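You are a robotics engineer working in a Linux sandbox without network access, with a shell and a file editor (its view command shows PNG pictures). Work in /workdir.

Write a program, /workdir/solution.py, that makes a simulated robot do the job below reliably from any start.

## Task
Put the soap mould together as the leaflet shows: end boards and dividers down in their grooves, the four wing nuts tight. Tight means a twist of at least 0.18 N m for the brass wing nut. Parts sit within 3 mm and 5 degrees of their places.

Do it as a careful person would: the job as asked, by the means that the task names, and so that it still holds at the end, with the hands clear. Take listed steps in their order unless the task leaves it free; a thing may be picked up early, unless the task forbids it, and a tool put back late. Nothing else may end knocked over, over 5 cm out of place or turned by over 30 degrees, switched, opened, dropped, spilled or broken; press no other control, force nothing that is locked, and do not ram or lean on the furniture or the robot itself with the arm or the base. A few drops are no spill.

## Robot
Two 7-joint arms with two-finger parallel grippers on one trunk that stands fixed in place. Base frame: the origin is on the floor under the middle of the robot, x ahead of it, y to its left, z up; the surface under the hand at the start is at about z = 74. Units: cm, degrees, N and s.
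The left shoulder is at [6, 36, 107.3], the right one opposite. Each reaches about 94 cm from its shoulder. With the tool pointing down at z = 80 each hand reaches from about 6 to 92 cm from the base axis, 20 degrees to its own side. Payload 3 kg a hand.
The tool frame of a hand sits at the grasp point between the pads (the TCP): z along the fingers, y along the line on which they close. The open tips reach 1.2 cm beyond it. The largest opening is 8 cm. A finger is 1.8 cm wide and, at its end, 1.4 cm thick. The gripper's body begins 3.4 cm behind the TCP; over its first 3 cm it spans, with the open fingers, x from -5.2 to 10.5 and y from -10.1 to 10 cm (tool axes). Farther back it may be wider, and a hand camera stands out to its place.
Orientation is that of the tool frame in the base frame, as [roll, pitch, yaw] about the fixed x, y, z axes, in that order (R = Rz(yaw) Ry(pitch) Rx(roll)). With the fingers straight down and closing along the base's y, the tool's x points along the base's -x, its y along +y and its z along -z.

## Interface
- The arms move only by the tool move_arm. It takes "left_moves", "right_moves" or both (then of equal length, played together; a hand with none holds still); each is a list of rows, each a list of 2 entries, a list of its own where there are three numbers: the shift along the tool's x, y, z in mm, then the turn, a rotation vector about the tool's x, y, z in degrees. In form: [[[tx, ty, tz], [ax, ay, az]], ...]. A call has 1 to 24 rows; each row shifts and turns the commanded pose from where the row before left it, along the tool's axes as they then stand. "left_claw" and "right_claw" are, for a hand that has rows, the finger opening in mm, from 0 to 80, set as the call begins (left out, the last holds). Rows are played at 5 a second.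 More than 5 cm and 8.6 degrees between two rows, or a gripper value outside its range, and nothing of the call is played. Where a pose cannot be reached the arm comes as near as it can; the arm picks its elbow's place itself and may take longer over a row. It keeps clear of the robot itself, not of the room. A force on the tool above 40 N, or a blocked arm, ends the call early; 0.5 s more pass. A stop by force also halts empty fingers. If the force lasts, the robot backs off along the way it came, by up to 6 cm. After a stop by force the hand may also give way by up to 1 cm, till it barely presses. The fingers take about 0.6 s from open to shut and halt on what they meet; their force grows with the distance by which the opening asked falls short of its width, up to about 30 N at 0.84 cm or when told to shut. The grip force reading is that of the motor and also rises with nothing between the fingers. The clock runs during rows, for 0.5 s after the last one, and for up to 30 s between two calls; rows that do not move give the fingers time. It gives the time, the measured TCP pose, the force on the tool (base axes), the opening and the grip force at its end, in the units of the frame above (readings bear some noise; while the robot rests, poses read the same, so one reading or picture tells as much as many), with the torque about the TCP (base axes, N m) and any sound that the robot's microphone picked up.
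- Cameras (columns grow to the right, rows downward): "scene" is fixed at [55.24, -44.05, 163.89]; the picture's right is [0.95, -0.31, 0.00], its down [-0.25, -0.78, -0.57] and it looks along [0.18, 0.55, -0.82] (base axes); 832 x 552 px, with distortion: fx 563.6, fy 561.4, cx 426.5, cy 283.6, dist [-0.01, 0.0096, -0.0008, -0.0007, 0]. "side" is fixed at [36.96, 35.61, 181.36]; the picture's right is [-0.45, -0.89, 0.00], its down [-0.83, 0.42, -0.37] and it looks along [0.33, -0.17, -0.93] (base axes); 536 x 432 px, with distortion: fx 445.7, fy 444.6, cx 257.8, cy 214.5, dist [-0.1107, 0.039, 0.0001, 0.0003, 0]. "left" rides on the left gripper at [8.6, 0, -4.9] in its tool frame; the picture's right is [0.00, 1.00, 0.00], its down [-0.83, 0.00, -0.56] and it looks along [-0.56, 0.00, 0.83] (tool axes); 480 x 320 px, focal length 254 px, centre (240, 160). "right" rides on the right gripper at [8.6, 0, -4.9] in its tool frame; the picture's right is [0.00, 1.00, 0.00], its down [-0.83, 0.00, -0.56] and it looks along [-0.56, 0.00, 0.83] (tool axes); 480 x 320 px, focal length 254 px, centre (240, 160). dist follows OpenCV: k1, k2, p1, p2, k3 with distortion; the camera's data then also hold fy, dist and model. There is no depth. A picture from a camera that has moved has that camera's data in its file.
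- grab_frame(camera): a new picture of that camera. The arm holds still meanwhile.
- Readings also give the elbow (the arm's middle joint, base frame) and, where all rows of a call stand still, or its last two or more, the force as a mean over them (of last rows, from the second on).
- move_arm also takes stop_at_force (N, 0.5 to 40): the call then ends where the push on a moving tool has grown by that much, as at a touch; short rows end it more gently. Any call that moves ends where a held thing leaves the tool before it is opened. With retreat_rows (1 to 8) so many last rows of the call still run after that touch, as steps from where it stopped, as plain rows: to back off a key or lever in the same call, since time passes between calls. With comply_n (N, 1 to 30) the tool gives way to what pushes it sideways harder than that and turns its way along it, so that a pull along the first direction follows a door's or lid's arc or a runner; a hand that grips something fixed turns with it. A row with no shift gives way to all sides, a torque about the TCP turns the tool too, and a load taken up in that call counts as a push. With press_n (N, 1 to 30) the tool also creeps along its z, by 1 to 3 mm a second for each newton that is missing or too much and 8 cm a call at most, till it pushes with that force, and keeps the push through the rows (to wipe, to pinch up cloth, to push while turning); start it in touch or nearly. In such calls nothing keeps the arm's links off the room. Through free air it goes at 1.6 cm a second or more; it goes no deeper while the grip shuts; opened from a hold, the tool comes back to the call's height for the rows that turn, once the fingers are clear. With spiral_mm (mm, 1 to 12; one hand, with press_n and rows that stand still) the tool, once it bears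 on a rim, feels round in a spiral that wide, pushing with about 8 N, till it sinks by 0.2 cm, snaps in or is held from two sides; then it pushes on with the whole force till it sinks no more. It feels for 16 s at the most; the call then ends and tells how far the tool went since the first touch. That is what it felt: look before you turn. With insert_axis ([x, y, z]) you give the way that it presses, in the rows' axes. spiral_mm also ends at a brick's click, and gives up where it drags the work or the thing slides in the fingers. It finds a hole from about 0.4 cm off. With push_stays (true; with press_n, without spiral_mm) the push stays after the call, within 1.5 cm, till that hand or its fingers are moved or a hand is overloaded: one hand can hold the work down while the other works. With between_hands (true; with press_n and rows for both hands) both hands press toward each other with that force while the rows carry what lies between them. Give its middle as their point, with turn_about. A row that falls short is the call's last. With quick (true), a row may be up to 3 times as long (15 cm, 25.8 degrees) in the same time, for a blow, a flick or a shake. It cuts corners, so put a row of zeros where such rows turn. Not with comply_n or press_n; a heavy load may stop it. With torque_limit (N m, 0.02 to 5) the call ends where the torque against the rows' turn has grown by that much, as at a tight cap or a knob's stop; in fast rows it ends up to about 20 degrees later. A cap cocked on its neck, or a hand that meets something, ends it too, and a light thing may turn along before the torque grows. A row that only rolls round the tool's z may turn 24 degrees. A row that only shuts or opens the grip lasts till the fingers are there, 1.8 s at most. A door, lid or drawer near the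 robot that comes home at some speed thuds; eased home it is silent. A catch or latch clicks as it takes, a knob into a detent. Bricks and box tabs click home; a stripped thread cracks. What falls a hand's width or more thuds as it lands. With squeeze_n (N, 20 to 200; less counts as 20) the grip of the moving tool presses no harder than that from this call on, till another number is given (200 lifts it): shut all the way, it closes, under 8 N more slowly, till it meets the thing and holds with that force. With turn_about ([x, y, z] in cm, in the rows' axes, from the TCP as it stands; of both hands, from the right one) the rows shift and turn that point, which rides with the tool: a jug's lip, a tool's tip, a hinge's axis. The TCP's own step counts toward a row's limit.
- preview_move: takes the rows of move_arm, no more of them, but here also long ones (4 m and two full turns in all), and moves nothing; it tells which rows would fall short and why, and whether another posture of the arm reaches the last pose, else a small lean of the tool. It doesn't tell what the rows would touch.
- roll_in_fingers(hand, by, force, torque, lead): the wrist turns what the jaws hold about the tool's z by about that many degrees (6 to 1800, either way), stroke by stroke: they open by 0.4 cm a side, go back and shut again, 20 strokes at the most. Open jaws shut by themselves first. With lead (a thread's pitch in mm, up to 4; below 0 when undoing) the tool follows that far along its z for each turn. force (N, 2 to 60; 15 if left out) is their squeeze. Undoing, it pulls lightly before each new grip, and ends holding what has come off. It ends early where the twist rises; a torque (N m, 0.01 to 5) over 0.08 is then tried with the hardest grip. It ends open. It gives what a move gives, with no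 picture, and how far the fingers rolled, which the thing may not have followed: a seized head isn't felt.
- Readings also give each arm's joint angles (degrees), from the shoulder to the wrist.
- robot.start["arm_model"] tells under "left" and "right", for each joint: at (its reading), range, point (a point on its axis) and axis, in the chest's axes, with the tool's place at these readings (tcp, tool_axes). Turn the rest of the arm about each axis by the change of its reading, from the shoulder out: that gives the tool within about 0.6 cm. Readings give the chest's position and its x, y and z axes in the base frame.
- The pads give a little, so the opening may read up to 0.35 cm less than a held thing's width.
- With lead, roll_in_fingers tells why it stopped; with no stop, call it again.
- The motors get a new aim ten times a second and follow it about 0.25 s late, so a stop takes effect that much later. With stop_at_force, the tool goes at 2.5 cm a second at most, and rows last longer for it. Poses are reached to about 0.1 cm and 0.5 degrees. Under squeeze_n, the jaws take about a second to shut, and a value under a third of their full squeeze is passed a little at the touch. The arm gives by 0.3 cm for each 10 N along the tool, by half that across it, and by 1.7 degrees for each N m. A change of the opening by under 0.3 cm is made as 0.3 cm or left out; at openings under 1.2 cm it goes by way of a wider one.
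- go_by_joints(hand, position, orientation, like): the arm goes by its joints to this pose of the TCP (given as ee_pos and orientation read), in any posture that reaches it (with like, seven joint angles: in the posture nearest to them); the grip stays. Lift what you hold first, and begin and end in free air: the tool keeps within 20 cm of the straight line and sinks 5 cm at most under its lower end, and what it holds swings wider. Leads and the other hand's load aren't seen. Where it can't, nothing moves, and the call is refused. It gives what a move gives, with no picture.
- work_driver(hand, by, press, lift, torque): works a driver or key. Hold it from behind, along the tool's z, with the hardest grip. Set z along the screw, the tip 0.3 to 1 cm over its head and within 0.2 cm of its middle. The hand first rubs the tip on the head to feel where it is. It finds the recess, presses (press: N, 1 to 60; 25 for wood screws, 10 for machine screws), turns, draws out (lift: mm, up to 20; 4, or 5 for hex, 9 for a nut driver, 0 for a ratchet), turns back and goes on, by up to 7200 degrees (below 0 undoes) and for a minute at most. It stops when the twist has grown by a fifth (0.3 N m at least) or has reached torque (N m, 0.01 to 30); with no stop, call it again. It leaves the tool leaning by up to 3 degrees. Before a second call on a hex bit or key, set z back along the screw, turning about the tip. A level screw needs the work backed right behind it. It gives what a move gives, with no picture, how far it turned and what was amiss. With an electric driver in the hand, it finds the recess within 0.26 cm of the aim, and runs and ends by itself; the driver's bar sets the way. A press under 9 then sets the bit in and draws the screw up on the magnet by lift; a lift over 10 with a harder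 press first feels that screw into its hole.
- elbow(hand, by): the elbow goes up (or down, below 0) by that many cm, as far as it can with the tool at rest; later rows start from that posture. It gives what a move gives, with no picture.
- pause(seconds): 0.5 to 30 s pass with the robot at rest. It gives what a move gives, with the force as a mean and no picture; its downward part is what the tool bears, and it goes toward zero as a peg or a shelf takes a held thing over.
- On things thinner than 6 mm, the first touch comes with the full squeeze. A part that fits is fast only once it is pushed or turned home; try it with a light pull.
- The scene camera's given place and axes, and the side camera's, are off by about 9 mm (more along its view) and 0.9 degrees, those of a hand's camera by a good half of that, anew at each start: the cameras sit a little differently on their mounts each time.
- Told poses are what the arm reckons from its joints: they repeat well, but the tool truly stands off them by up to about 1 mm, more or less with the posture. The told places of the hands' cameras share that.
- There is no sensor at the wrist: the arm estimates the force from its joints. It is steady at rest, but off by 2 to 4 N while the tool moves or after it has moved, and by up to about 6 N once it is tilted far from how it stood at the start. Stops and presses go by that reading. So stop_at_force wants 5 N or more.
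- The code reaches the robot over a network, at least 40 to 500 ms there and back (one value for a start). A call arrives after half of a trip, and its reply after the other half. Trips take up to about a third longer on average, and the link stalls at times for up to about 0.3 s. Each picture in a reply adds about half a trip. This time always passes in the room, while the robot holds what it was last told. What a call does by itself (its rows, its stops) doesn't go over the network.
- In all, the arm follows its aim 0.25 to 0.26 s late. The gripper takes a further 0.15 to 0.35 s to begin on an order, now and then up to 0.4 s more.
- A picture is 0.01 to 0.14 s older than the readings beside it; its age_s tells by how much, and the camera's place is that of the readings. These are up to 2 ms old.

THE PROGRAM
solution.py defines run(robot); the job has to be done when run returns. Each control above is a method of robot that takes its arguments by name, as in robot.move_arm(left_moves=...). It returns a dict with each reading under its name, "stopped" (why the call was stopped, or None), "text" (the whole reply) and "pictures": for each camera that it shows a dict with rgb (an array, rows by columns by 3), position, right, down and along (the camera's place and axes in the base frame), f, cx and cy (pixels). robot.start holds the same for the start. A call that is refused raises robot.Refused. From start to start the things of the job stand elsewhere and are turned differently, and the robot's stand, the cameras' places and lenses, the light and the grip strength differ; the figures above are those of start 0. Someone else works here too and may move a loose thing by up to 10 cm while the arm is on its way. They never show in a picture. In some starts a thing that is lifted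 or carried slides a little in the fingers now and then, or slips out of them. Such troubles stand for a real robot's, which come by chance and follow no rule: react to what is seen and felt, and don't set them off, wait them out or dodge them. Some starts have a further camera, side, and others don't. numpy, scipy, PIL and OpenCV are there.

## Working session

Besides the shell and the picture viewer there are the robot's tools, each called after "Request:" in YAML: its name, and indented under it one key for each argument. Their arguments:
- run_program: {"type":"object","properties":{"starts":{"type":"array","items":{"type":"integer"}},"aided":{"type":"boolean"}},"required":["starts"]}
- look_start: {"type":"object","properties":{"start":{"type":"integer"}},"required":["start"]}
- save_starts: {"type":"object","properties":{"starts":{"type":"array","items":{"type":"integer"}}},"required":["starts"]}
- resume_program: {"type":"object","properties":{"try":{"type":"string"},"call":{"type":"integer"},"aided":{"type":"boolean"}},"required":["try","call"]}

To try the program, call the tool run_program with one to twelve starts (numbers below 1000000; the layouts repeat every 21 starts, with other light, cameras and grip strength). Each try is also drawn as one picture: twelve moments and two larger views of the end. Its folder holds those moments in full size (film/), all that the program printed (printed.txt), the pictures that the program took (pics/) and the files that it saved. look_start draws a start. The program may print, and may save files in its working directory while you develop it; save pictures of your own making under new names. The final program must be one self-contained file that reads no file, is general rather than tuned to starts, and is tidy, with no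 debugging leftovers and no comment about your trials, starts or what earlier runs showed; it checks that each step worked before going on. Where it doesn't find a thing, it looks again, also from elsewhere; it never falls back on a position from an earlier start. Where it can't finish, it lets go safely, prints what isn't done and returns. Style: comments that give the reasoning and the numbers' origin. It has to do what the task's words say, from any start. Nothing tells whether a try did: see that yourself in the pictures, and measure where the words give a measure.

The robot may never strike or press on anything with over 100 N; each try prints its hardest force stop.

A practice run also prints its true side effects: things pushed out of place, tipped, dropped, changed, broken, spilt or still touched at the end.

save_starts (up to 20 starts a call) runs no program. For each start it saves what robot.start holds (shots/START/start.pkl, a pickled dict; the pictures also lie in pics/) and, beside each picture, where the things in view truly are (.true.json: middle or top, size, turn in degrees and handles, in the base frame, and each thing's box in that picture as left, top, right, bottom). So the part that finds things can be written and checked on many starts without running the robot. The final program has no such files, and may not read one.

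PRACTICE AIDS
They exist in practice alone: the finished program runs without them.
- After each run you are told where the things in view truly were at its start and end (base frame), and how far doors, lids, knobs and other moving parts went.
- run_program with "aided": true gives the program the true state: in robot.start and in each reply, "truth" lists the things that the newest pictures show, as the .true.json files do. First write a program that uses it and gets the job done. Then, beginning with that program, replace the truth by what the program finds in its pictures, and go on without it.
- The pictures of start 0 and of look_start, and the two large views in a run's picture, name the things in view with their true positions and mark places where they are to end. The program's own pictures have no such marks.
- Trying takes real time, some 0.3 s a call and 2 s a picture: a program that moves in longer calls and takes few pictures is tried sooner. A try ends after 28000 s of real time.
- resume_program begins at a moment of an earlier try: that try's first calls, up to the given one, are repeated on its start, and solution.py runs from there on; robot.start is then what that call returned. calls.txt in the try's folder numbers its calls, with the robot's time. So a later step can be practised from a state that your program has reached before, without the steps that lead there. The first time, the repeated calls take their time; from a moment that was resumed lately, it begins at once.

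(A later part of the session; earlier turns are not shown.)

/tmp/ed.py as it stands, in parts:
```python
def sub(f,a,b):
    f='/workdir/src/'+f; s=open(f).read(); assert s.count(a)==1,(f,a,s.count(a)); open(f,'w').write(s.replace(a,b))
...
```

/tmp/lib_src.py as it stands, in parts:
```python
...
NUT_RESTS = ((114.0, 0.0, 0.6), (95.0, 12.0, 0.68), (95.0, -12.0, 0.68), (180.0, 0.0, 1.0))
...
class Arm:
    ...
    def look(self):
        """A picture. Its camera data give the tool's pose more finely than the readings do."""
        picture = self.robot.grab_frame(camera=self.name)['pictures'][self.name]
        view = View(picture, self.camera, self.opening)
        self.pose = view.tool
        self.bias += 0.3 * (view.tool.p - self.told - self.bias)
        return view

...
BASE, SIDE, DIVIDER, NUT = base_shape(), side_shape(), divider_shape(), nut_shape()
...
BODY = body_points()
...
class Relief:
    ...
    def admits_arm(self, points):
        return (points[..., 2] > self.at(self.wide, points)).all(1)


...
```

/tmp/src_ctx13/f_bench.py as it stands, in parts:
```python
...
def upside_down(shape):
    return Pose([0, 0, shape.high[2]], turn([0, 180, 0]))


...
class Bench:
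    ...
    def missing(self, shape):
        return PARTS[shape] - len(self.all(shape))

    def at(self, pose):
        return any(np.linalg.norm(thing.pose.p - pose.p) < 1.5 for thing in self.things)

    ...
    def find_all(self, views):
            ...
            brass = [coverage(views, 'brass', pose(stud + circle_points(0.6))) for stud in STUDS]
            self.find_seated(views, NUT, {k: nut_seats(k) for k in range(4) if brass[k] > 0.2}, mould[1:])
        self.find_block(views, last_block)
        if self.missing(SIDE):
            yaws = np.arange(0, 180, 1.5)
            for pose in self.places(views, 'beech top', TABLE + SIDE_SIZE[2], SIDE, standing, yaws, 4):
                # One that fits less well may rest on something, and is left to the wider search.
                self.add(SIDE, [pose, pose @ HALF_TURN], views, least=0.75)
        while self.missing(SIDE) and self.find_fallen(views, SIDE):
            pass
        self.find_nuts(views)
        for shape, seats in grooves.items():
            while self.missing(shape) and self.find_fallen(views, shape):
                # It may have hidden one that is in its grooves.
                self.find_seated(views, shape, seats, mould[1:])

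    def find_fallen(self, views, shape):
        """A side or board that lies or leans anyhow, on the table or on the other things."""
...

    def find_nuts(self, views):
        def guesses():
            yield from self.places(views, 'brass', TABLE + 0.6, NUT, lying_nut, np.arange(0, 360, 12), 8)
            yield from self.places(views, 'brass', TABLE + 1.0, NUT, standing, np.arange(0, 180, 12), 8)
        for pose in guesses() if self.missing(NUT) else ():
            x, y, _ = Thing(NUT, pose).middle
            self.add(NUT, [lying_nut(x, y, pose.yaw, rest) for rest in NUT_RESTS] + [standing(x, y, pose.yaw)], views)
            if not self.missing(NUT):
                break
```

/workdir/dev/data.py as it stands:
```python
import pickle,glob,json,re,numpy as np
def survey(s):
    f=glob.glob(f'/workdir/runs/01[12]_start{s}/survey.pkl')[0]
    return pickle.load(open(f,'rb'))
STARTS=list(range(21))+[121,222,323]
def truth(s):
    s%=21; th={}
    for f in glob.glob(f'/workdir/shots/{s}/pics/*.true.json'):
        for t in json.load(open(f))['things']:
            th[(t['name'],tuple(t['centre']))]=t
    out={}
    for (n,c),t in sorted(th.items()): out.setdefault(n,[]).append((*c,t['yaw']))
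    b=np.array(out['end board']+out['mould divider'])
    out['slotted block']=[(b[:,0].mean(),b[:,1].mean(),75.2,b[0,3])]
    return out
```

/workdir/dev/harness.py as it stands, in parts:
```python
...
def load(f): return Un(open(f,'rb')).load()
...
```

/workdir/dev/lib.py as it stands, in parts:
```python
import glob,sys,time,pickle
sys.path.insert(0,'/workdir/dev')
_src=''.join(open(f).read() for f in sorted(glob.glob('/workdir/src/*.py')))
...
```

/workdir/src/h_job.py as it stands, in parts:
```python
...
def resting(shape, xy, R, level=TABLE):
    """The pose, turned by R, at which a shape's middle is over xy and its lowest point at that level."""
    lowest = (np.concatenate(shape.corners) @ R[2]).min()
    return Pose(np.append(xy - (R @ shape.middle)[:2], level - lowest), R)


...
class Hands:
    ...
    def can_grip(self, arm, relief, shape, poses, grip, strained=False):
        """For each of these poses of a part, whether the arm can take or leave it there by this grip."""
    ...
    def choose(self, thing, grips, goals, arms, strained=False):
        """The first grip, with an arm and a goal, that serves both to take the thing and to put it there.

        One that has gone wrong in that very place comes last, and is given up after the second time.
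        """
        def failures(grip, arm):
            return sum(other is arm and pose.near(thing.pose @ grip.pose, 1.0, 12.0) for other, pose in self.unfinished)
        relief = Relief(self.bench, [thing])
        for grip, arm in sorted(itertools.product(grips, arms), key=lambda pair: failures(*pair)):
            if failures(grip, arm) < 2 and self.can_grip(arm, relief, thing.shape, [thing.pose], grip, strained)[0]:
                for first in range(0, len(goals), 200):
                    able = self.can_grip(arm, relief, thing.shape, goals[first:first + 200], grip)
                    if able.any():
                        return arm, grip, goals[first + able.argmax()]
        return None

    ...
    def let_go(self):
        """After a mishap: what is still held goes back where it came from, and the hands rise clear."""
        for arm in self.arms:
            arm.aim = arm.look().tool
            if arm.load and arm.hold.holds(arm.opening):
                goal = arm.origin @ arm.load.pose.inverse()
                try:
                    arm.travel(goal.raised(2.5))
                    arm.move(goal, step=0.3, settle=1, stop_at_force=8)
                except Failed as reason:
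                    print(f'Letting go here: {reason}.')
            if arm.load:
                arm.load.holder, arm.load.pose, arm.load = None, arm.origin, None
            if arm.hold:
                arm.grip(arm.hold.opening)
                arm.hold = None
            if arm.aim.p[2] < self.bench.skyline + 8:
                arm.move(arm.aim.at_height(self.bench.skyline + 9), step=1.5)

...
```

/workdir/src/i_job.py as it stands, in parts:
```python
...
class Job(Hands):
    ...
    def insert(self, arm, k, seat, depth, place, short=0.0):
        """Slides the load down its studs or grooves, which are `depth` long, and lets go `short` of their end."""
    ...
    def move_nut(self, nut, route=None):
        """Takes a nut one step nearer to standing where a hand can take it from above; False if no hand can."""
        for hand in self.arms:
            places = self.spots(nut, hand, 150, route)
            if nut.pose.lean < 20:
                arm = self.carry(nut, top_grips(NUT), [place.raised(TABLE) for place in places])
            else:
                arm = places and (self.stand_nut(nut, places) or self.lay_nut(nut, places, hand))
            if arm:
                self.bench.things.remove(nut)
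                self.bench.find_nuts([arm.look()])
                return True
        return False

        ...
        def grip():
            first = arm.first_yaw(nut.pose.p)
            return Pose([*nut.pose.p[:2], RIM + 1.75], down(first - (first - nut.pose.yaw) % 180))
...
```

```bash
cd /workdir; python3 - <<'E'
import sys
sys.path.insert(0,'/workdir/dev')
from ed import *
sub('h_job.py','''                for first in range(0, len(goals), 200):
                    able = self.can_grip(arm, relief, thing.shape, goals[first:first + 200], grip)
                    if able.any():
                        return arm, grip, goals[first + able.argmax()]
''','''                for some in (goals[first:first + 200] for first in range(0, len(goals), 200)):
                    if able := list(itertools.compress(some, self.can_grip(arm, relief, thing.shape, some, grip))):
                        # One that leaves 2 cm to spare round the hand's body is better.
                        roomy = relief.admits_arm(np.array([(goal @ grip.pose)(BODY) for goal in able]))
                        return arm, grip, able[roomy.argmax()]
''')
sub('h_job.py','''            if arm.load:
                arm.load.holder, arm.load.pose, arm.load = None, arm.origin, None
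''','''            if thing := arm.load:
                # Till the next survey it counts as right under the hand.
                pose = arm.aim @ thing.pose
                thing.pose = resting(thing.shape, pose(thing.shape.middle)[:2], pose.R)
                thing.holder = arm.load = None
''')
sub('f_bench.py','''        while self.missing(SIDE) and self.find_fallen(views, SIDE):
            pass
''','''        lost = [thing.pose.R for thing in known if thing.shape is SIDE and not self.at(thing.pose)]
        while self.missing(SIDE) and (side := self.find_fallen(views, SIDE)):
            # Its top looks like its bottom, so it is taken to have turned the lesser way as it fell.
            if lost and side.pose.lean > 45:
                ways = side.pose, side.pose @ upside_down(SIDE)
                side.pose = max(ways, key=lambda way: max(np.sum(way.R * R) for R in lost))
''')
sub('f_bench.py','''    def find_nuts(self, views):''','''    def find_nuts(self, views, rests=NUT_RESTS):''')
sub('f_bench.py','''for rest in NUT_RESTS] + [standing''','''for rest in rests] + [standing''')
sub('i_job.py','''                self.bench.find_nuts([arm.look()])
''','''                # In one picture a standing nut may pass for upside down, which it is only if it was set down so.
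                self.bench.find_nuts([arm.look()], NUT_RESTS if nut.pose.lean > 150 else NUT_RESTS[:-1])
''')
E
cat dev/t_rank.py; cat dev/x2.py; cat dev/build.sh; cat dev/harness.py
```

```text
import lib
from lib import *
_add=Bench.add
def add(self,shape,poses,views,freedom=STANDING,reaches=SEARCHING,others=(),least=FOUND):
    if freedom is ANYHOW:
        for pose in poses[:8]:
            t=Thing(shape,pose); sh=fit([t],views,self.scene(),freedom,reaches)
            n=sum(len(edge_offsets(v,t,self.scene()+[t],0.2)[0]) for v in views)
            print('   ',shape.name,Thing(shape,pose).middle.round(1),'->',t.middle.round(1),'lean %.0f nx %.2f'%(t.pose.lean,t.pose.R[2,0]),'share %.2f n %d'%(sh,n))
    return _add(self,shape,poses,views,freedom,reaches,others,least)
if '-q' not in sys.argv: Bench.add=add
import builtins
lib.print=lambda *a,**k: builtins.print(*a) if a[0]=='  add' and len(a[3])>5 else None
for f in sys.argv[1:]:
    if f[0]=='-': continue
    views,b=load('/workdir/runs/'+f); print(f); b.find_all(views)
def run(robot):
    job=begin(robot)
    try: job.finish()
    except Exception: print(traceback.format_exc()[-500:])
#!/bin/bash
# build.sh main.py : dev build; prints go to log.txt in the run folder
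cd /workdir; cat src/*.py dev/harness.py $1 > solution.py; python3 -m py_compile solution.py


# ================= dev harness
import pickle,sys,os,time,io
np.set_printoptions(precision=2,suppress=True,linewidth=200)
class Proxy:
    def __init__(s,robot,n=0): s.r=robot; s.n=n; s.start=robot.start; s.Refused=robot.Refused; s.clock=0; s.truth={}
    def __getattr__(s,k):
        f=getattr(s.r,k)
        def g(**kw):
            s.n+=1; out=f(**kw); s.clock=out.get('clock',s.clock); s.last=out
            if k=='move_arm': s.lastmove=out
            return out
        return g
SHAPES=dict(BASE=BASE,SIDE=SIDE,END=END,DIVIDER=DIVIDER,NUT=NUT,BLOCK=BLOCK)
class Pk(pickle.Pickler):
    def persistent_id(s,o):
        if isinstance(o,Proxy): return 'robot'
        if isinstance(o,Shape): return [k for k,v in SHAPES.items() if v is o][0]
        if isinstance(o,type) and globals().get(o.__name__) is o and o.__module__==__name__: return 'class:'+o.__name__
        if isinstance(o,Grid): return 'grid:%r'%o.cell
class Un(pickle.Unpickler):
    def persistent_load(s,i):
        if i=='robot': return PROXY
        if i.startswith('class:'): return globals()[i[6:]]
        if i.startswith('grid:'): return Grid(float(i[5:]))
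        return SHAPES[i]
def dump(o,f):
    with open(f,'wb') as fh: Pk(fh).dump(o)
def load(f): return Un(open(f,'rb')).load()
def checkpoint(job,tag=''):
    dump((job,PROXY.n),f'state_{PROXY.n}.pkl'); print(f'[checkpoint {PROXY.n} t={PROXY.clock}] {tag}')
def begin(robot,state=None):
    global PROXY
    PROXY=Proxy(robot)
    if state:
        job,PROXY.n=load(state); return job
    return Job(PROXY)
import traceback
VERBOSE=True; OVERLAY=True; DUMP=True
def pstr(p): return f'{p.p} r{turn_vector(p.R if p.R[2,2]>-0.3 else p.R@np.diag([-1.,1,-1]))}'
_play=Arm.play
def play(self,poses,claw=None,**o):
    ok=_play(self,poses,claw,**o)
    if VERBOSE: print(f'{PROXY.n} t{PROXY.clock} {self.name[0]} {sys._getframe(1).f_code.co_name}<{sys._getframe(2).f_code.co_name} n{len(poses)} p{self.pose.p} e{self.pose.p-poses[-1].p} F{self.force} Tz{self.torque[2]} o{self.opening} q{self.joints.round().astype(int).tolist()}'.replace(', ',',')+(f' STOP {self.stopped[:70]}' if self.stopped else '')+''.join(' SOUND '+l for l in PROXY.lastmove['text'].split('\n') if 'sound' in l.lower() or 'hear' in l.lower()))
    if ok and self.pose.distance(poses[-1])>0.7: print('SHORT',self.joints,PROXY.lastmove['text'][:700])
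    return ok
Arm.play=play
_fit=fit
def fit(things,views,scene,freedom=STANDING,reaches=TRACKING):
    if len(views)==1 and DUMP:
        v=views[0]; v2=object.__new__(View); v2.__dict__={k:x for k,x in v.__dict__.items() if k not in('colours','materials','clear','dbg')}
        v2.rgb=None; blob=io.BytesIO(); Pk(blob).dump((things,v2,scene,freedom,reaches))
        if not hasattr(v,'saved'): v.saved=PROXY.n; v.count=0; cv2.imwrite(f'v_{v.saved:04d}.png',v.rgb[...,::-1])
        open(f'v_{v.saved:04d}_{v.count}.pkl','wb').write(blob.getvalue()); v.count+=1
    before=things[0].pose; sh=_fit(things,views,scene,freedom,reaches); t=things[0]
    if len(views)==1:
        if VERBOSE: print(f'    fit {t.shape.name}{"+%d"%(len(things)-1) if len(things)>1 else ""} {"held" if t.holder else ""} share {sh:.2f} {pstr(t.pose)} d{t.pose.p-before.p} {turn_vector(t.pose.R@before.R.T)}')
        if OVERLAY:
            v=views[0]
            if not hasattr(v,'dbg'): v.dbg=cv2.resize(v.rgb,None,fx=2,fy=2,interpolation=cv2.INTER_CUBIC); v.num=PROXY.n
            for th in things:
                i,o,g=edge_offsets(v,th,[x for x in scene if x not in things]+things,0.2)
                for p,oo in zip(v.project(th.seen_from(v)(th.shape.points[i])),o):
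                    cv2.circle(v.dbg,tuple(np.round((p+.5)*2-.5).astype(int)),1,(0,255,0) if abs(oo)<1.5 else (255,0,255),-1)
            cv2.imwrite(f'fit_{v.num:04d}.jpg',v.dbg[...,::-1])
    return sh
_find_all=Bench.find_all
def find_all(self,views):
    strip=[]
    for v in views:
        v2=object.__new__(View); v2.__dict__={k:x for k,x in v.__dict__.items() if k not in('colours','materials','clear','dbg')}; strip.append(v2)
    dump((strip,self),f'survey_{PROXY.n}.pkl'); t0=time.process_time()
    try: _find_all(self,views)
    finally: print(f'survey {PROXY.n} took {time.process_time()-t0:.1f}',[(t.shape.name,t.seat,t.middle.round(1).tolist()) for t in self.things])
Bench.find_all=find_all
def _wrap(name):
    f=getattr(Job,name)
    def g(self,*a,**k):
        print(f'== {name} {PROXY.n} t={PROXY.clock}',[x.shape.name if isinstance(x,Thing) else x.name if isinstance(x,(Arm,Shape)) else x for x in a if isinstance(x,(Thing,Arm,int,Shape))])
        if name in('mount_sides','insert_boards','fit_nuts','survey') and PROXY.n>5: dump((self,PROXY.n),f'state_{PROXY.n}.pkl')
        return f(self,*a,**k)
    setattr(Job,name,g)
for _n in 'right_side fetch_side move_board insert_board make_room survey slide find_mould mount_sides insert_boards fit_nuts take insert move_nut start_thread screw_down let_go'.split(): _wrap(_n)
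_print=print; _LOG=None
def print(*a,**k):
    global _LOG
    if _LOG is None: _LOG=open('log.txt','w')
    _print(*a,file=_LOG,flush=True)
    if a and isinstance(a[0],str) and (a[0].startswith('[') or a[0].startswith('!')) or sys._getframe(1).f_code.co_name in('run','finish','let_go'): _print(*a,f'({PROXY.n})')
```

```bash
cd /workdir/dev; export OMP_NUM_THREADS=1; (timeout 500 python3 t_nuts.py 2>&1 | tail -25 | cut -c1-200) & (timeout 300 python3 t_rank.py -q 076_start1070/survey_148.pkl 2>&1 | tail -8 | cut -c1-200; timeout 250 python3 fuzz.py SIDE 0 12 2>&1 | tail -14 | cut -c1-200); wait
```

```text
Traceback (most recent call last):
  File "/workdir/dev/t_rank.py", line 16, in <module>
    views,b=load('/workdir/runs/'+f); print(f); b.find_all(views)
            ~~~~^^^^^^^^^^^^^^^^^^^^
  File "/workdir/dev/lib.py", line 53, in load
    def load(f): return Un(open(f,'rb')).load()
                           ~~~~^^^^^^^^
FileNotFoundError: [Errno 2] No such file or directory: '/workdir/runs/076_start1070/survey_148.pkl'
Traceback (most recent call last):
  File "/workdir/dev/t_nuts.py", line 18, in <module>
    try: j.work()
         ~~~~~~^^
  File "/tmp/lib_src.py", line 1812, in work
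    self.fit_nuts()
    ~~~~~~~~~~~~~^^
  File "/tmp/lib_src.py", line 2264, in fit_nuts
    elif not any(self.move_nut(nut) for nut in nuts):
             ~~~^^^^^^^^^^^^^^^^^^^^^^^^^^^^^^^^^^^^
  File "/tmp/lib_src.py", line 2264, in <genexpr>
    elif not any(self.move_nut(nut) for nut in nuts):
                 ~~~~~~~~~~~~~^^^^^
  File "/tmp/lib_src.py", line 2204, in move_nut
    self.bench.find_nuts([arm.look()], NUT_RESTS if nut.pose.lean > 150 else NUT_RESTS[:-1])
    ~~~~~~~~~~~~~~~~~~~~^^^^^^^^^^^^^^^^^^^^^^^^^^^^^^^^^^^^^^^^^^^^^^^^^^^^^^^^^^^^^^^^^^^^
TypeError: J.refind() takes 2 positional arguments but 3 were given
    ~~~~~~~~~~~~~~~~~~~~^^^^^^
  File "/tmp/lib_src.py", line 1840, in bring_base_near
    self.move_base(*(handle and route.steered(wishes) or self.plan_drag(route, task)))
    ~~~~~~~~~~~~~~^^^^^^^^^^^^^^^^^^^^^^^^^^^^^^^^^^^^^^^^^^^^^^^^^^^^^^^^^^^^^^^^^^^^
  File "/tmp/lib_src.py", line 1845, in move_base
    if self.clear_way(states):
       ~~~~~~~~~~~~~~^^^^^^^^
  File "/tmp/lib_src.py", line 1885, in clear_way
    if (distances.min() < 3.0 or distances[-1] < 6.0) and self.move_nut(nut, states):
                                                          ~~~~~~~~~~~~~^^^^^^^^^^^^^
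  File "/tmp/lib_src.py", line 2204, in move_nut
    self.bench.find_nuts([arm.look()], NUT_RESTS if nut.pose.lean > 150 else NUT_RESTS[:-1])
    ~~~~~~~~~~~~~~~~~~~~^^^^^^^^^^^^^^^^^^^^^^^^^^^^^^^^^^^^^^^^^^^^^^^^^^^^^^^^^^^^^^^^^^^^
TypeError: J.refind() takes 2 positional arguments but 3 were given
```

```bash
cd /workdir/dev; grep -n "def refind" *.py; sed -i 's/def refind(\([a-z]*\),\([a-z]*\))/def refind(\1,\2,rests=None)/' lib.py; grep -n "def refind" *.py; ls ../runs/076_start1070/ | grep -v '^v_\|^fit_' | head -30; ls -d ../runs/076*; df -h /workdir | tail -1
```

```text
fuzz.py:13:    def refind(s,v): s.bench.things.append(s.t)
t_nuts.py:5:    def refind(s,v): s.bench.things.append(s.new)
fuzz.py:13:    def refind(s,v): s.bench.things.append(s.t)
t_nuts.py:5:    def refind(s,v): s.bench.things.append(s.new)
calls.txt
film
film.png
log.txt
pics
printed.txt
solution.py
state_110.pkl
state_1118.pkl
state_149.pkl
state_210.pkl
state_249.pkl
state_281.pkl
state_320.pkl
state_332.pkl
state_370.pkl
state_420.pkl
state_43.pkl
state_458.pkl
state_478.pkl
state_607.pkl
state_647.pkl
state_676.pkl
state_714.pkl
state_746.pkl
state_785.pkl
state_888.pkl
state_928.pkl
survey_1159.pkl
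survey_149.pkl
../runs/076_start1059
../runs/076_start1060
../runs/076_start1061
../runs/076_start1062
../runs/076_start1063
../runs/076_start1064
../runs/076_start1065
../runs/076_start1066
../runs/076_start1067
../runs/076_start1068
../runs/076_start1069
../runs/076_start1070
/dev/vda        252G   17G   65G  21% /
```

```bash
cd /workdir/dev; sed -i 's/def refind(s,v)/def refind(s,v,rests=None)/' fuzz.py t_nuts.py; export OMP_NUM_THREADS=1; (timeout 560 python3 t_nuts.py 2>&1 | tail -25 | cut -c1-160) & (timeout 200 python3 t_rank.py -q 076_start1070/survey_149.pkl 076_start1070/survey_190.pkl 2>&1 | tail -8 | cut -c1-200; timeout 350 python3 fuzz.py SIDE 0 12 2>&1 | tail -14 | cut -c1-200); wait; ls ../runs/076_start1070/survey*
```

```text
Traceback (most recent call last):
  File "/workdir/dev/t_rank.py", line 16, in <module>
    views,b=load('/workdir/runs/'+f); print(f); b.find_all(views)
            ~~~~^^^^^^^^^^^^^^^^^^^^
  File "/workdir/dev/lib.py", line 53, in load
    def load(f): return Un(open(f,'rb')).load()
                           ~~~~^^^^^^^^
FileNotFoundError: [Errno 2] No such file or directory: '/workdir/runs/076_start1070/survey_190.pkl'
SIDE_0 7 ok drop[74 66] l-side[74 66]| l-side[74 64]^ seat
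SIDE_1 5 ok drop[69 26] l-side[70 26]| r-side[70 24]^ seat
SIDE_2 7 ok drop[78 46] l-side[78 46]| l-side[78 46]^ seat
SIDE_3 17 ok drop[75 32] l-side[70 26]| l-side[64 34]| l-side[68 36]^ seat
SIDE_4 7 ok drop[70 43] l-side[64 40]| l-side[62 38]^ seat
SIDE_5 12 ok drop[73 47] l-side[64 42]| l-side[68 44]^ seat
SIDE_6 4 ok drop[74 36] l-side[64 36]| l-side[68 34]^ seat
SIDE_7 10 ok drop[70 22] l-side[60 42]| l-side[64 44]^ seat
SIDE_8 15 ok drop[69 55] l-side[68 54]| l-side[68 54]^ seat
SIDE_9 5 ok drop[84 31] l-side[64 34]| l-side[68 34]^ seat
SIDE_10 7 ok drop[63 67] l-side[60 64]| l-side[60 64]^ seat
SIDE_11 7 ok drop[75 31] l-side[64 34]| l-side[68 34]^ seat
0 37 slide(59,9,-88) l[83 40]:t0,w3.8,s69.3 l[78 16]:t34,w3.8,s65.7^ L l[77 34]:t0,w3.8,s62.7 l[78 22]:t34,w3.8,s67.2^ L l[67 55]:t34,w3.8,s69.2^ L slide(69,38,
1 6 r[79 -4]:t10,w2.0,s70.1 r[ 60 -26]:t34,w3.8,s58.9^ L l[77  6]:t0,w2.0,s69.5 l[70 30]:t34,w3.8,s54.8^ L l[77 34]:t34,w3.8,s66.6^ L l[72 48]:t34,w3.8,s57.0^ L
2 7 slide(61,4,89) l[79 30]:t34,w3.8,s64.3^ L l[78  1]:t10,w3.8,s68.2 l[60 32]:t34,w3.8,s53.2^ L l[73 33]:t0,w3.8,s59.8 l[60 32]:t34,w3.8,s59.6^ L l[71 65]:t0,w
3 42 slide(74,-3,15) l[69 10]:t0,w2.0,s60.5 slide(64,4,-88) l[64 42]:t34,w3.8,s51.8^ L l[89 15]:t30,w2.0,s70.6 l[76 30]:t34,w3.8,s61.3^ L l[78 12]:t0,w2.0,s68.6
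4 8 slide(61,3,91) l[86 31]:t10,w3.8,s70.3 l[72 30]:t34,w3.8,s68.2^ L l[75 23]:t0,w3.8,s62.9 l[72 30]:t34,w3.8,s65.2^ L l[69 55]:t0,w3.8,s57.5 l[72 30]:t34,w3.8
5 12 l[61 22]:t34,w3.8,s52.9^ l[68 25]:t0,w3.8,s55.5 slide(63,3,89) L l[80 30]:t34,w3.8,s67.7^ L l[88 18]:t30,w2.0,s68.7 l[76 30]:t34,w3.8,s63.7^ L l[75 23]:t20
6 9 slide(79,10,0) slide(63,4,88) l[82 62]:t10,w3.8,s70.5 l[80 28]:t34,w3.8,s66.4^ L l[77 -5]:t10,w2.0,s71.2 l[64 32]:t34,w3.8,s62.5^ L l[73 26]:t10,w3.8,s63.6 
7 25 l[71 26]:t10,w3.8,s58.4 slide(62,4,92) l[62 34]:t34,w3.8,s56.2^ L l[87 27]:t10,w3.8,s70.3 l[64 32]:t34,w3.8,s58.4^ L l[77 28]:t34,w3.8,s59.8^ L slide(62,39
8 13 l[77 35]:t0,w2.0,s63.1 slide(85,16,100) slide(81,20,106) l[62 17]:t0,w3.8,s51.5 l[66 23]:t0,w2.0,s53.5 l[68  6]:t10,w3.8,s61.1 slide(61,4,90) l[72 42]:t34,
9 11 l[84 23]:t10,w3.8,s68.7 slide(75,9,-172) l[61 22]:t0,w2.0,s49.8 l[68 -5]:t0,w3.8,s66.6 l[ 62 -12]:t34,w3.8,s62.2^ slide(61,4,-92) L l[66 54]:t34,w3.8,s62.8
10 9 slide(61,3,-92) l[91 25]:t35,w2.0,s71.0 l[72 30]:t34,w3.8,s56.0^ L l[84 33]:t0,w3.8,s69.8 l[80 24]:t34,w3.8,s63.6^ L l[76 40]:t0,w3.8,s62.9 l[72 30]:t34,w3
11 29 l[59  5]:t0,w2.0,s53.6 slide(61,3,-89) l[60 30]:t34,w3.8,s59.7^ L l[89 23]:t20,w2.0,s70.3 l[60 30]:t34,w3.8,s59.8^ L l[76 22]:t0,w3.8,s62.9 l[60 30]:t34,w
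12 10 l[72 18]:t0,w2.0,s60.8 slide(61,9,98) l[76 32]:t34,w3.8,s64.6^ L l[83 29]:t0,w3.8,s69.4 l[78 26]:t34,w3.8,s63.7^ L l[83 20]:t10,w3.8,s69.2 l[78 26]:t34,w3
13 12 l[64 21]:t34,w3.8,s57.5^ l[70 10]:t34,w3.8,s67.3^ slide(61,3,89) L L l[89  7]:t35,w3.8,s71.5 l[70 30]:t34,w3.8,s62.7^ L l[79 29]:t0,w3.8,s66.0 l[70 30]:t3
14 7 slide(61,4,-91) l[90 32]:t20,w2.0,s70.2 l[74 30]:t34,w3.8,s66.6^ L l[85 27]:t10,w3.8,s68.5 l[74 30]:t34,w3.8,s67.0^ L l[80 20]:t34,w3.8,s67.2^ L l[66 25]:t
15 6 slide(61,4,-91) l[90 29]:t34,w3.8,s69.5^ L l[77 22]:t0,w2.0,s64.6 l[80 24]:t34,w3.8,s67.1^ L l[71 28]:t0,w3.8,s58.3 l[74 30]:t34,w3.8,s65.6^ L l[64 36]:t34
16 10 l[62 17]:t0,w3.8,s51.8 slide(61,7,-89) l[66 50]:t34,w3.8,s59.8^ L l[85 16]:t10,w3.8,s70.5 l[72 34]:t34,w3.8,s65.2^ L l[82 48]:t0,w3.8,s68.9 l[72 34]:t34,w
17 44 l[59 -1]:t0,w3.8,s57.1 r[63 18]:t34,w3.8,s64.2^ slide(61,3,-89) L l[76 42]:t34,w3.8,s67.0^ L slide(61,21,-89) r[87 -6]:t35,w2.0,s70.4 r[ 80 -46]:t34,w3.8,
18 11 l[72 21]:t30,w2.0,s63.1 slide(61,3,-92) slide(61,3,-92) l[70 32]:t34,w3.8,s54.5^ L l[82 37]:t0,w2.0,s68.4 l[78 26]:t34,w3.8,s66.4^ L l[66 27]:t34,w3.8,s57
19 7 l[90 51]:t40,w2.0,s70.3 l[64 34]:t34,w3.8,s63.0^ L l[84  3]:t30,w2.0,s69.1 l[70 34]:t34,w3.8,s69.0^ L l[81 20]:t34,w3.8,s67.5^ L l[71 47]:t0,w3.8,s57.6 l[7
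20 10 slide(61,3,86) l[88 25]:t20,w2.0,s69.6 l[70 30]:t34,w3.8,s55.0^ L l[88  8]:t30,w2.0,s71.1 l[70 30]:t34,w3.8,s60.1^ L l[84 17]:t10,w2.0,s69.1 l[70 30]:t34,
../runs/076_start1070/survey_1159.pkl
../runs/076_start1070/survey_149.pkl
../runs/076_start1070/survey_320.pkl
../runs/076_start1070/survey_370.pkl
../runs/076_start1070/survey_43.pkl
../runs/076_start1070/survey_458.pkl
../runs/076_start1070/survey_647.pkl
../runs/076_start1070/survey_714.pkl
../runs/076_start1070/survey_785.pkl
../runs/076_start1070/survey_928.pkl
```

```bash
cd /workdir/dev; tail -8 t_nuts.py; export OMP_NUM_THREADS=1; timeout 200 python3 t_rank.py -q 076_start1070/survey_149.pkl 2>&1 | tail -8 | cut -c1-200; cd ..; dev/build.sh dev/x2.py
```

```text
        s.new=Thing(NUT,standing(*goal.p[:2],goal.yaw) if goal.lean<60 else goal)
    def start_thread(s,arm,k): s.t.seat=k; s.t.pose=s.bench.base.pose@nut_seats(k)[0]; s.tight.add(k); s.log.append(arm.name[0].upper())
for s in map(int,sys.argv[1:]) if sys.argv[1:] else range(21):
    j=J(true_bench(s)); t0=time.time()
    try: j.work()
    except Failed as e: j.log.append('FAILED '+str(e)); ims.append(draw(j.bench,[],4)); pickle.dump([(t.shape.name,t.pose.p,t.pose.R) for t in j.bench.things],open(f'/tmp/stuck_{s}.pkl','wb'))
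    print(s,round(time.time()-t0),' '.join(j.log),flush=True)
if ims: Image.fromarray(np.vstack(ims)).save('/tmp/s.png')
076_start1070/survey_149.pkl
  add side [74.078 50.437 75.226] [0.7  0.59 0.71 0.59 0.59 0.71 0.59 0.43 0.59 0.7  0.59 0.7  0.71 0.59 0.71 0.37]
```

Request:
run_program:
  starts: [1071]

```text
start 1071: the program ran to its end; ended at 1406 s after 700 calls; force stops 1, the hardest at 40 N; side effects: none; picture: runs/077_start1071/film.png
truly, at the start (base frame, cm): mould base middle [69.6, 13.1, 77.8], turned -40.0 degrees; mould side middle [75.0, 48.7, 76.6], turned 3.0 degrees; mould side middle [71.6, 65.2, 76.6], turned -174.0 degrees; end board middle [68.3, -9.6, 77.4], turned -63.0 degrees; mould divider middle [70.0, -13.2, 78.3], turned -63.0 degrees; mould divider middle [71.8, -16.8, 78.3], turned -63.0 degrees; mould divider middle [73.6, -20.3, 78.3], turned -63.0 degrees; mould divider middle [75.4, -23.9, 78.3], turned -63.0 degrees; end board middle [77.2, -27.5, 77.4], turned -63.0 degrees; brass wing nut middle [83.1, 39.7, 74.6], turned -178.0 degrees; brass wing nut middle [67.0, 55.1, 74.6], turned 113.0 degrees; brass wing nut middle [76.8, 34.1, 74.6], turned -100.0 degrees; brass wing nut middle [91.5, 13.3, 74.6], turned 28.0 degrees; slotted block middle [72.7, -18.5, 75.2], turned -63.0 degrees
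truly, at the end (base frame, cm): mould base middle [69.9, 38.0, 77.8], turned -176.0 degrees; mould side middle [69.6, 42.7, 78.4], turned -176.0 degrees; mould side middle [70.3, 33.4, 78.4], turned 4.0 degrees; end board middle [80.2, 38.7, 78.4], turned -176.0 degrees; mould divider middle [76.0, 38.4, 79.3], turned -176.0 degrees; mould divider middle [72.0, 38.2, 79.3], turned -176.0 degrees; mould divider middle [67.9, 38.0, 79.3], turned -176.0 degrees; mould divider middle [63.9, 37.6, 79.3], turned -176.0 degrees; end board middle [59.7, 37.4, 78.4], turned -176.0 degrees; brass wing nut middle [82.4, 43.5, 82.0], turned -13.0 degrees; brass wing nut middle [83.0, 34.1, 82.0], turned 3.0 degrees; brass wing nut middle [57.5, 32.5, 82.0], turned -20.0 degrees; brass wing nut middle [56.9, 41.9, 82.0], turned -72.0 degrees
The mould is together. (700)
```

```bash
cd /workdir; ls -la --time-style=full-iso /tmp/stuck_* /tmp/s.png 2>/dev/null | tail -4; grep -n "STOP" runs/077_start1071/log.txt | cut -c1-260
```

```text
-rw-r--r-- 1 agent agent 735075 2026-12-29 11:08:24.518043526 +0000 /tmp/s.png
-rw-r--r-- 1 agent agent   2441 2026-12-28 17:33:29.119705094 +0000 /tmp/stuck_11.pkl
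-rw-r--r-- 1 agent agent   2441 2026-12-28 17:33:12.945948054 +0000 /tmp/stuck_6.pkl
128:99 t159.2 l move<insert n15 p[64.33  9.15 80.32] e[0.09 0.02 0.19] F[-0.6  0.  -1.2] Tz0.35 o2.39 q[9,40,16,105,-17,38,-51] STOP stopped in row 15 (left hand): the force on the tool changed by as muc
491:311 t547.5 l screw<screw_down n23 p[63.19 21.89 82.61] e[-0.03 -0.02  0.11] F[-1.6 -2.4  0.2] Tz0.16 o1.3 q[-12,32,26,118,-23,36,-75] STOP stopped in row 9 (left hand): the torque grew by the amount asked; the
622:414 t782.5 l screw<screw_down n23 p[53.8 21.4 82.6] e[-0.    0.02  0.1 ] F[-0.9 -1.   0.7] Tz0.08 o1.3 q[-49,41,62,132,-59,43,-63] STOP stopped in row 7 (left hand): the torque grew by the amount asked; the
702:471 t886.4 l move<start_thread n6 p[64.9  -3.41 83.54] e[-0.01 -0.09  0.41] F[ 0.2 -1.2 -1.2] Tz0.19 o3.74 q[57,49,-28,87,27,50,95] STOP stopped in row 3 (left hand): the force on the tool passed its limit a
760:523 t1028.3 l screw<screw_down n23 p[65.12 -3.18 82.58] e[0.02 0.   0.08] F[ 1.  -1.6  1. ] Tz0.25 o1.3 q[20,48,17,87,-18,49,-91] STOP stopped in row 11 (left hand): the torque grew by the amount asked; th
917:654 t1322.5 l screw<screw_down n23 p[56.94 41.92 82.6 ] e[-0.02  0.03  0.1 ] F[ 0.5 -0.6  1.3] Tz0.22 o1.28 q[-41,23,32,134,-26,29,-82] STOP stopped in row 10 (left hand): the torque grew by the amount asked; th
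```

View /workdir/runs/077_start1071/film.png

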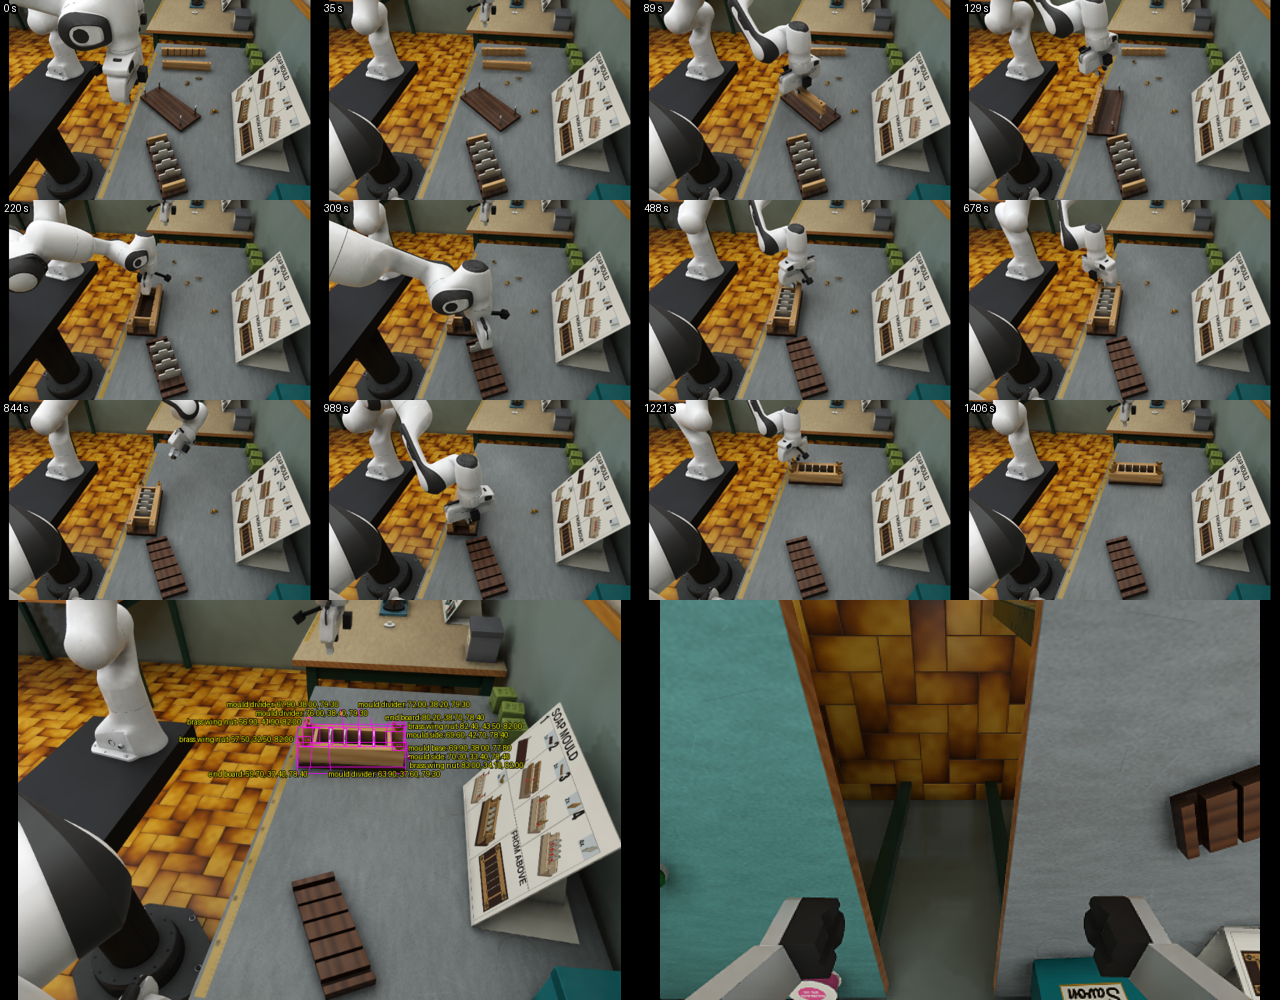

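```bash
cd /workdir; dev/lg 077_start1071 460 482 200
```

```text
460 t870.0 l m<lower n9 p[68.46 36.64 75.8] e[-0.02 -0.01 -0.03] F[-0.4 -0.7 0.5] Tz0.16 o4.83
461 t872.3 l grip<close_on n6 p[68.46 36.64 75.8] e[-0.02 -0.02 -0.02] F[-0.4 -0.6 0.4] Tz0.16 o3.74
 fit wing nut held share 1.00 [0.1 -0. 1.73] r[-0.25 -0.21 90.01] d[0.07 -0. -0.07] [-0.03 -0.34 0.01]
== start_thread 462 t=872.3 ['left', 0]
464 t880.7 l t<over_mould n33 p[64.63 -3.57 85.95] e[-0.05 -0.07 -0.04] F[0. -0.1 0.5] Tz0.38 o3.74
 fit base+10 share 0.84 [59.22 9.07 73.94] r[0. 0. 94.62] d[-0.05 0.07 0.09] [0. 0. 1.43]
 fit wing nut held share 1.00 [0.13 0. 1.71] r[-0.17 -0.06 90.03] d[0.03 0. -0.01] [-0.04 0.15 0.02]
 slid wing nut [0.03 0. 0.02] [0.03 0. -0.01] [-0.04 0.15 0.02]
 fit wing nut held share 1.00 [0.02 0. 1.79] r[0.02 0.06 90.01] d[-0. 0. -0.01] [-0.03 -0. 0.01]
 fit base+10 share 0.84 [59.21 9.06 73.94] r[0. 0. 94.64] d[-0. -0.01 0.] [0. 0. 0.02]
 line_up [0.3 0.27 2.16]
467 t883.0 l m<line_up n2 p[64.99 -3.25 83.81] e[0. -0.01 -0.03] F[0.1 -0.4 0.] Tz0.36 o3.74
 fit wing nut held share 1.00 [0.13 -0. 1.71] r[-0.16 -0.06 90.03] d[0.03 0. -0.02] [-0.03 0.15 0.02]
 slid wing nut [0.03 0. 0.02] [0.03 -0. -0.01] [-0.03 0.15 0.02]
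 fit wing nut held share 1.00 [0.02 0. 1.79] r[0.02 0.05 90.] d[-0. 0. -0.01] [-0.02 -0. -0.]
 fit base+10 share 0.84 [59.24 9.02 73.95] r[0. 0. 94.38] d[0.03 -0.04 0.01] [0. 0. -0.26]
 line_up [0.08 0.09 0.02]
469 t884.6 l m<line_up n2 p[64.88 -3.32 83.78] e[-0.03 0. -0.05] F[-1.2 -0.9 0.8] Tz0.32 o3.74
 fit wing nut held share 1.00 [0.13 -0. 1.71] r[-0.28 -0.16 90.04] d[0.04 0. -0.02] [-0.05 0.01 0.03]
 slid wing nut [0.04 0. 0.02] [0.04 0. -0.02] [-0.05 0.01 0.03]
 fit wing nut held share 1.00 [0.02 0. 1.79] r[0.03 0.04 89.99] d[-0. 0. -0.01] [-0. -0. -0.01]
 fit base+10 share 0.89 [59.25 9.07 73.93] r[0. 0. 94.34] d[0. 0.05 -0.03] [0. 0. -0.04]
 line_up [0.03 0.01 0.04]
471 t886.4 l m<start_thread n6 p[64.9 -3.41 83.54] e[-0.01 -0.09 0.41] F[0.2 -1.2 -1.2] Tz0.19 o3.74 STOP row 3 (left hand): the force on the tool passed its limit a
473 t895.4 l screw<start_thread n38 p[65.01 -3.09 83.45] e[0.05 0.29 0.01] F[-3.3 2.8 -0.6] Tz0.24 o3.74
475 t896.6 l m<start_thread n1 p[65.01 -3.1 83.45] e[0.05 0.28 0.01] F[-3.6 2.8 -0.7] Tz0.27 o3.74
477 t899.3 l grip<release n4 p[65.01 -3.1 83.44] e[0.05 0.27 0.] F[-0.3 -1.4 1.] Tz0.26 o4.83
478 t900.8 l m<release n4 p[65.01 -3.39 90.53] e[0.05 -0.02 0.09] F[0.4 -1.9 0.4] Tz0.09 o4.83
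 fit wing nut share 0.99 [65.15 -3.18 81.58] r[0.55 -0.4 47.69] d[0.12 -0.07 -0.08] [-0.02 0.05 2.41]
== screw_down 479 t=900.8 ['left', 0]
481 t909.9 l t<screw_down n36 p[65.22 -3.15 88.89] e[0.07 0.03 0.14] F[0.3 0. 0.4] Tz0.21 o4.83
 fit base+11 share 0.72 [59.23 9.21 73.95] r[0. 0. 94.84] d[-0.02 0.14 0.03] [0. 0. 0.5]
 fit wing nut share 1.00 [65.11 -3.18 81.6] r[0.41 -0.57 47.09] d[-0.13 -0.2 -0.01] [-0.06 -0.2 -1.11]
```

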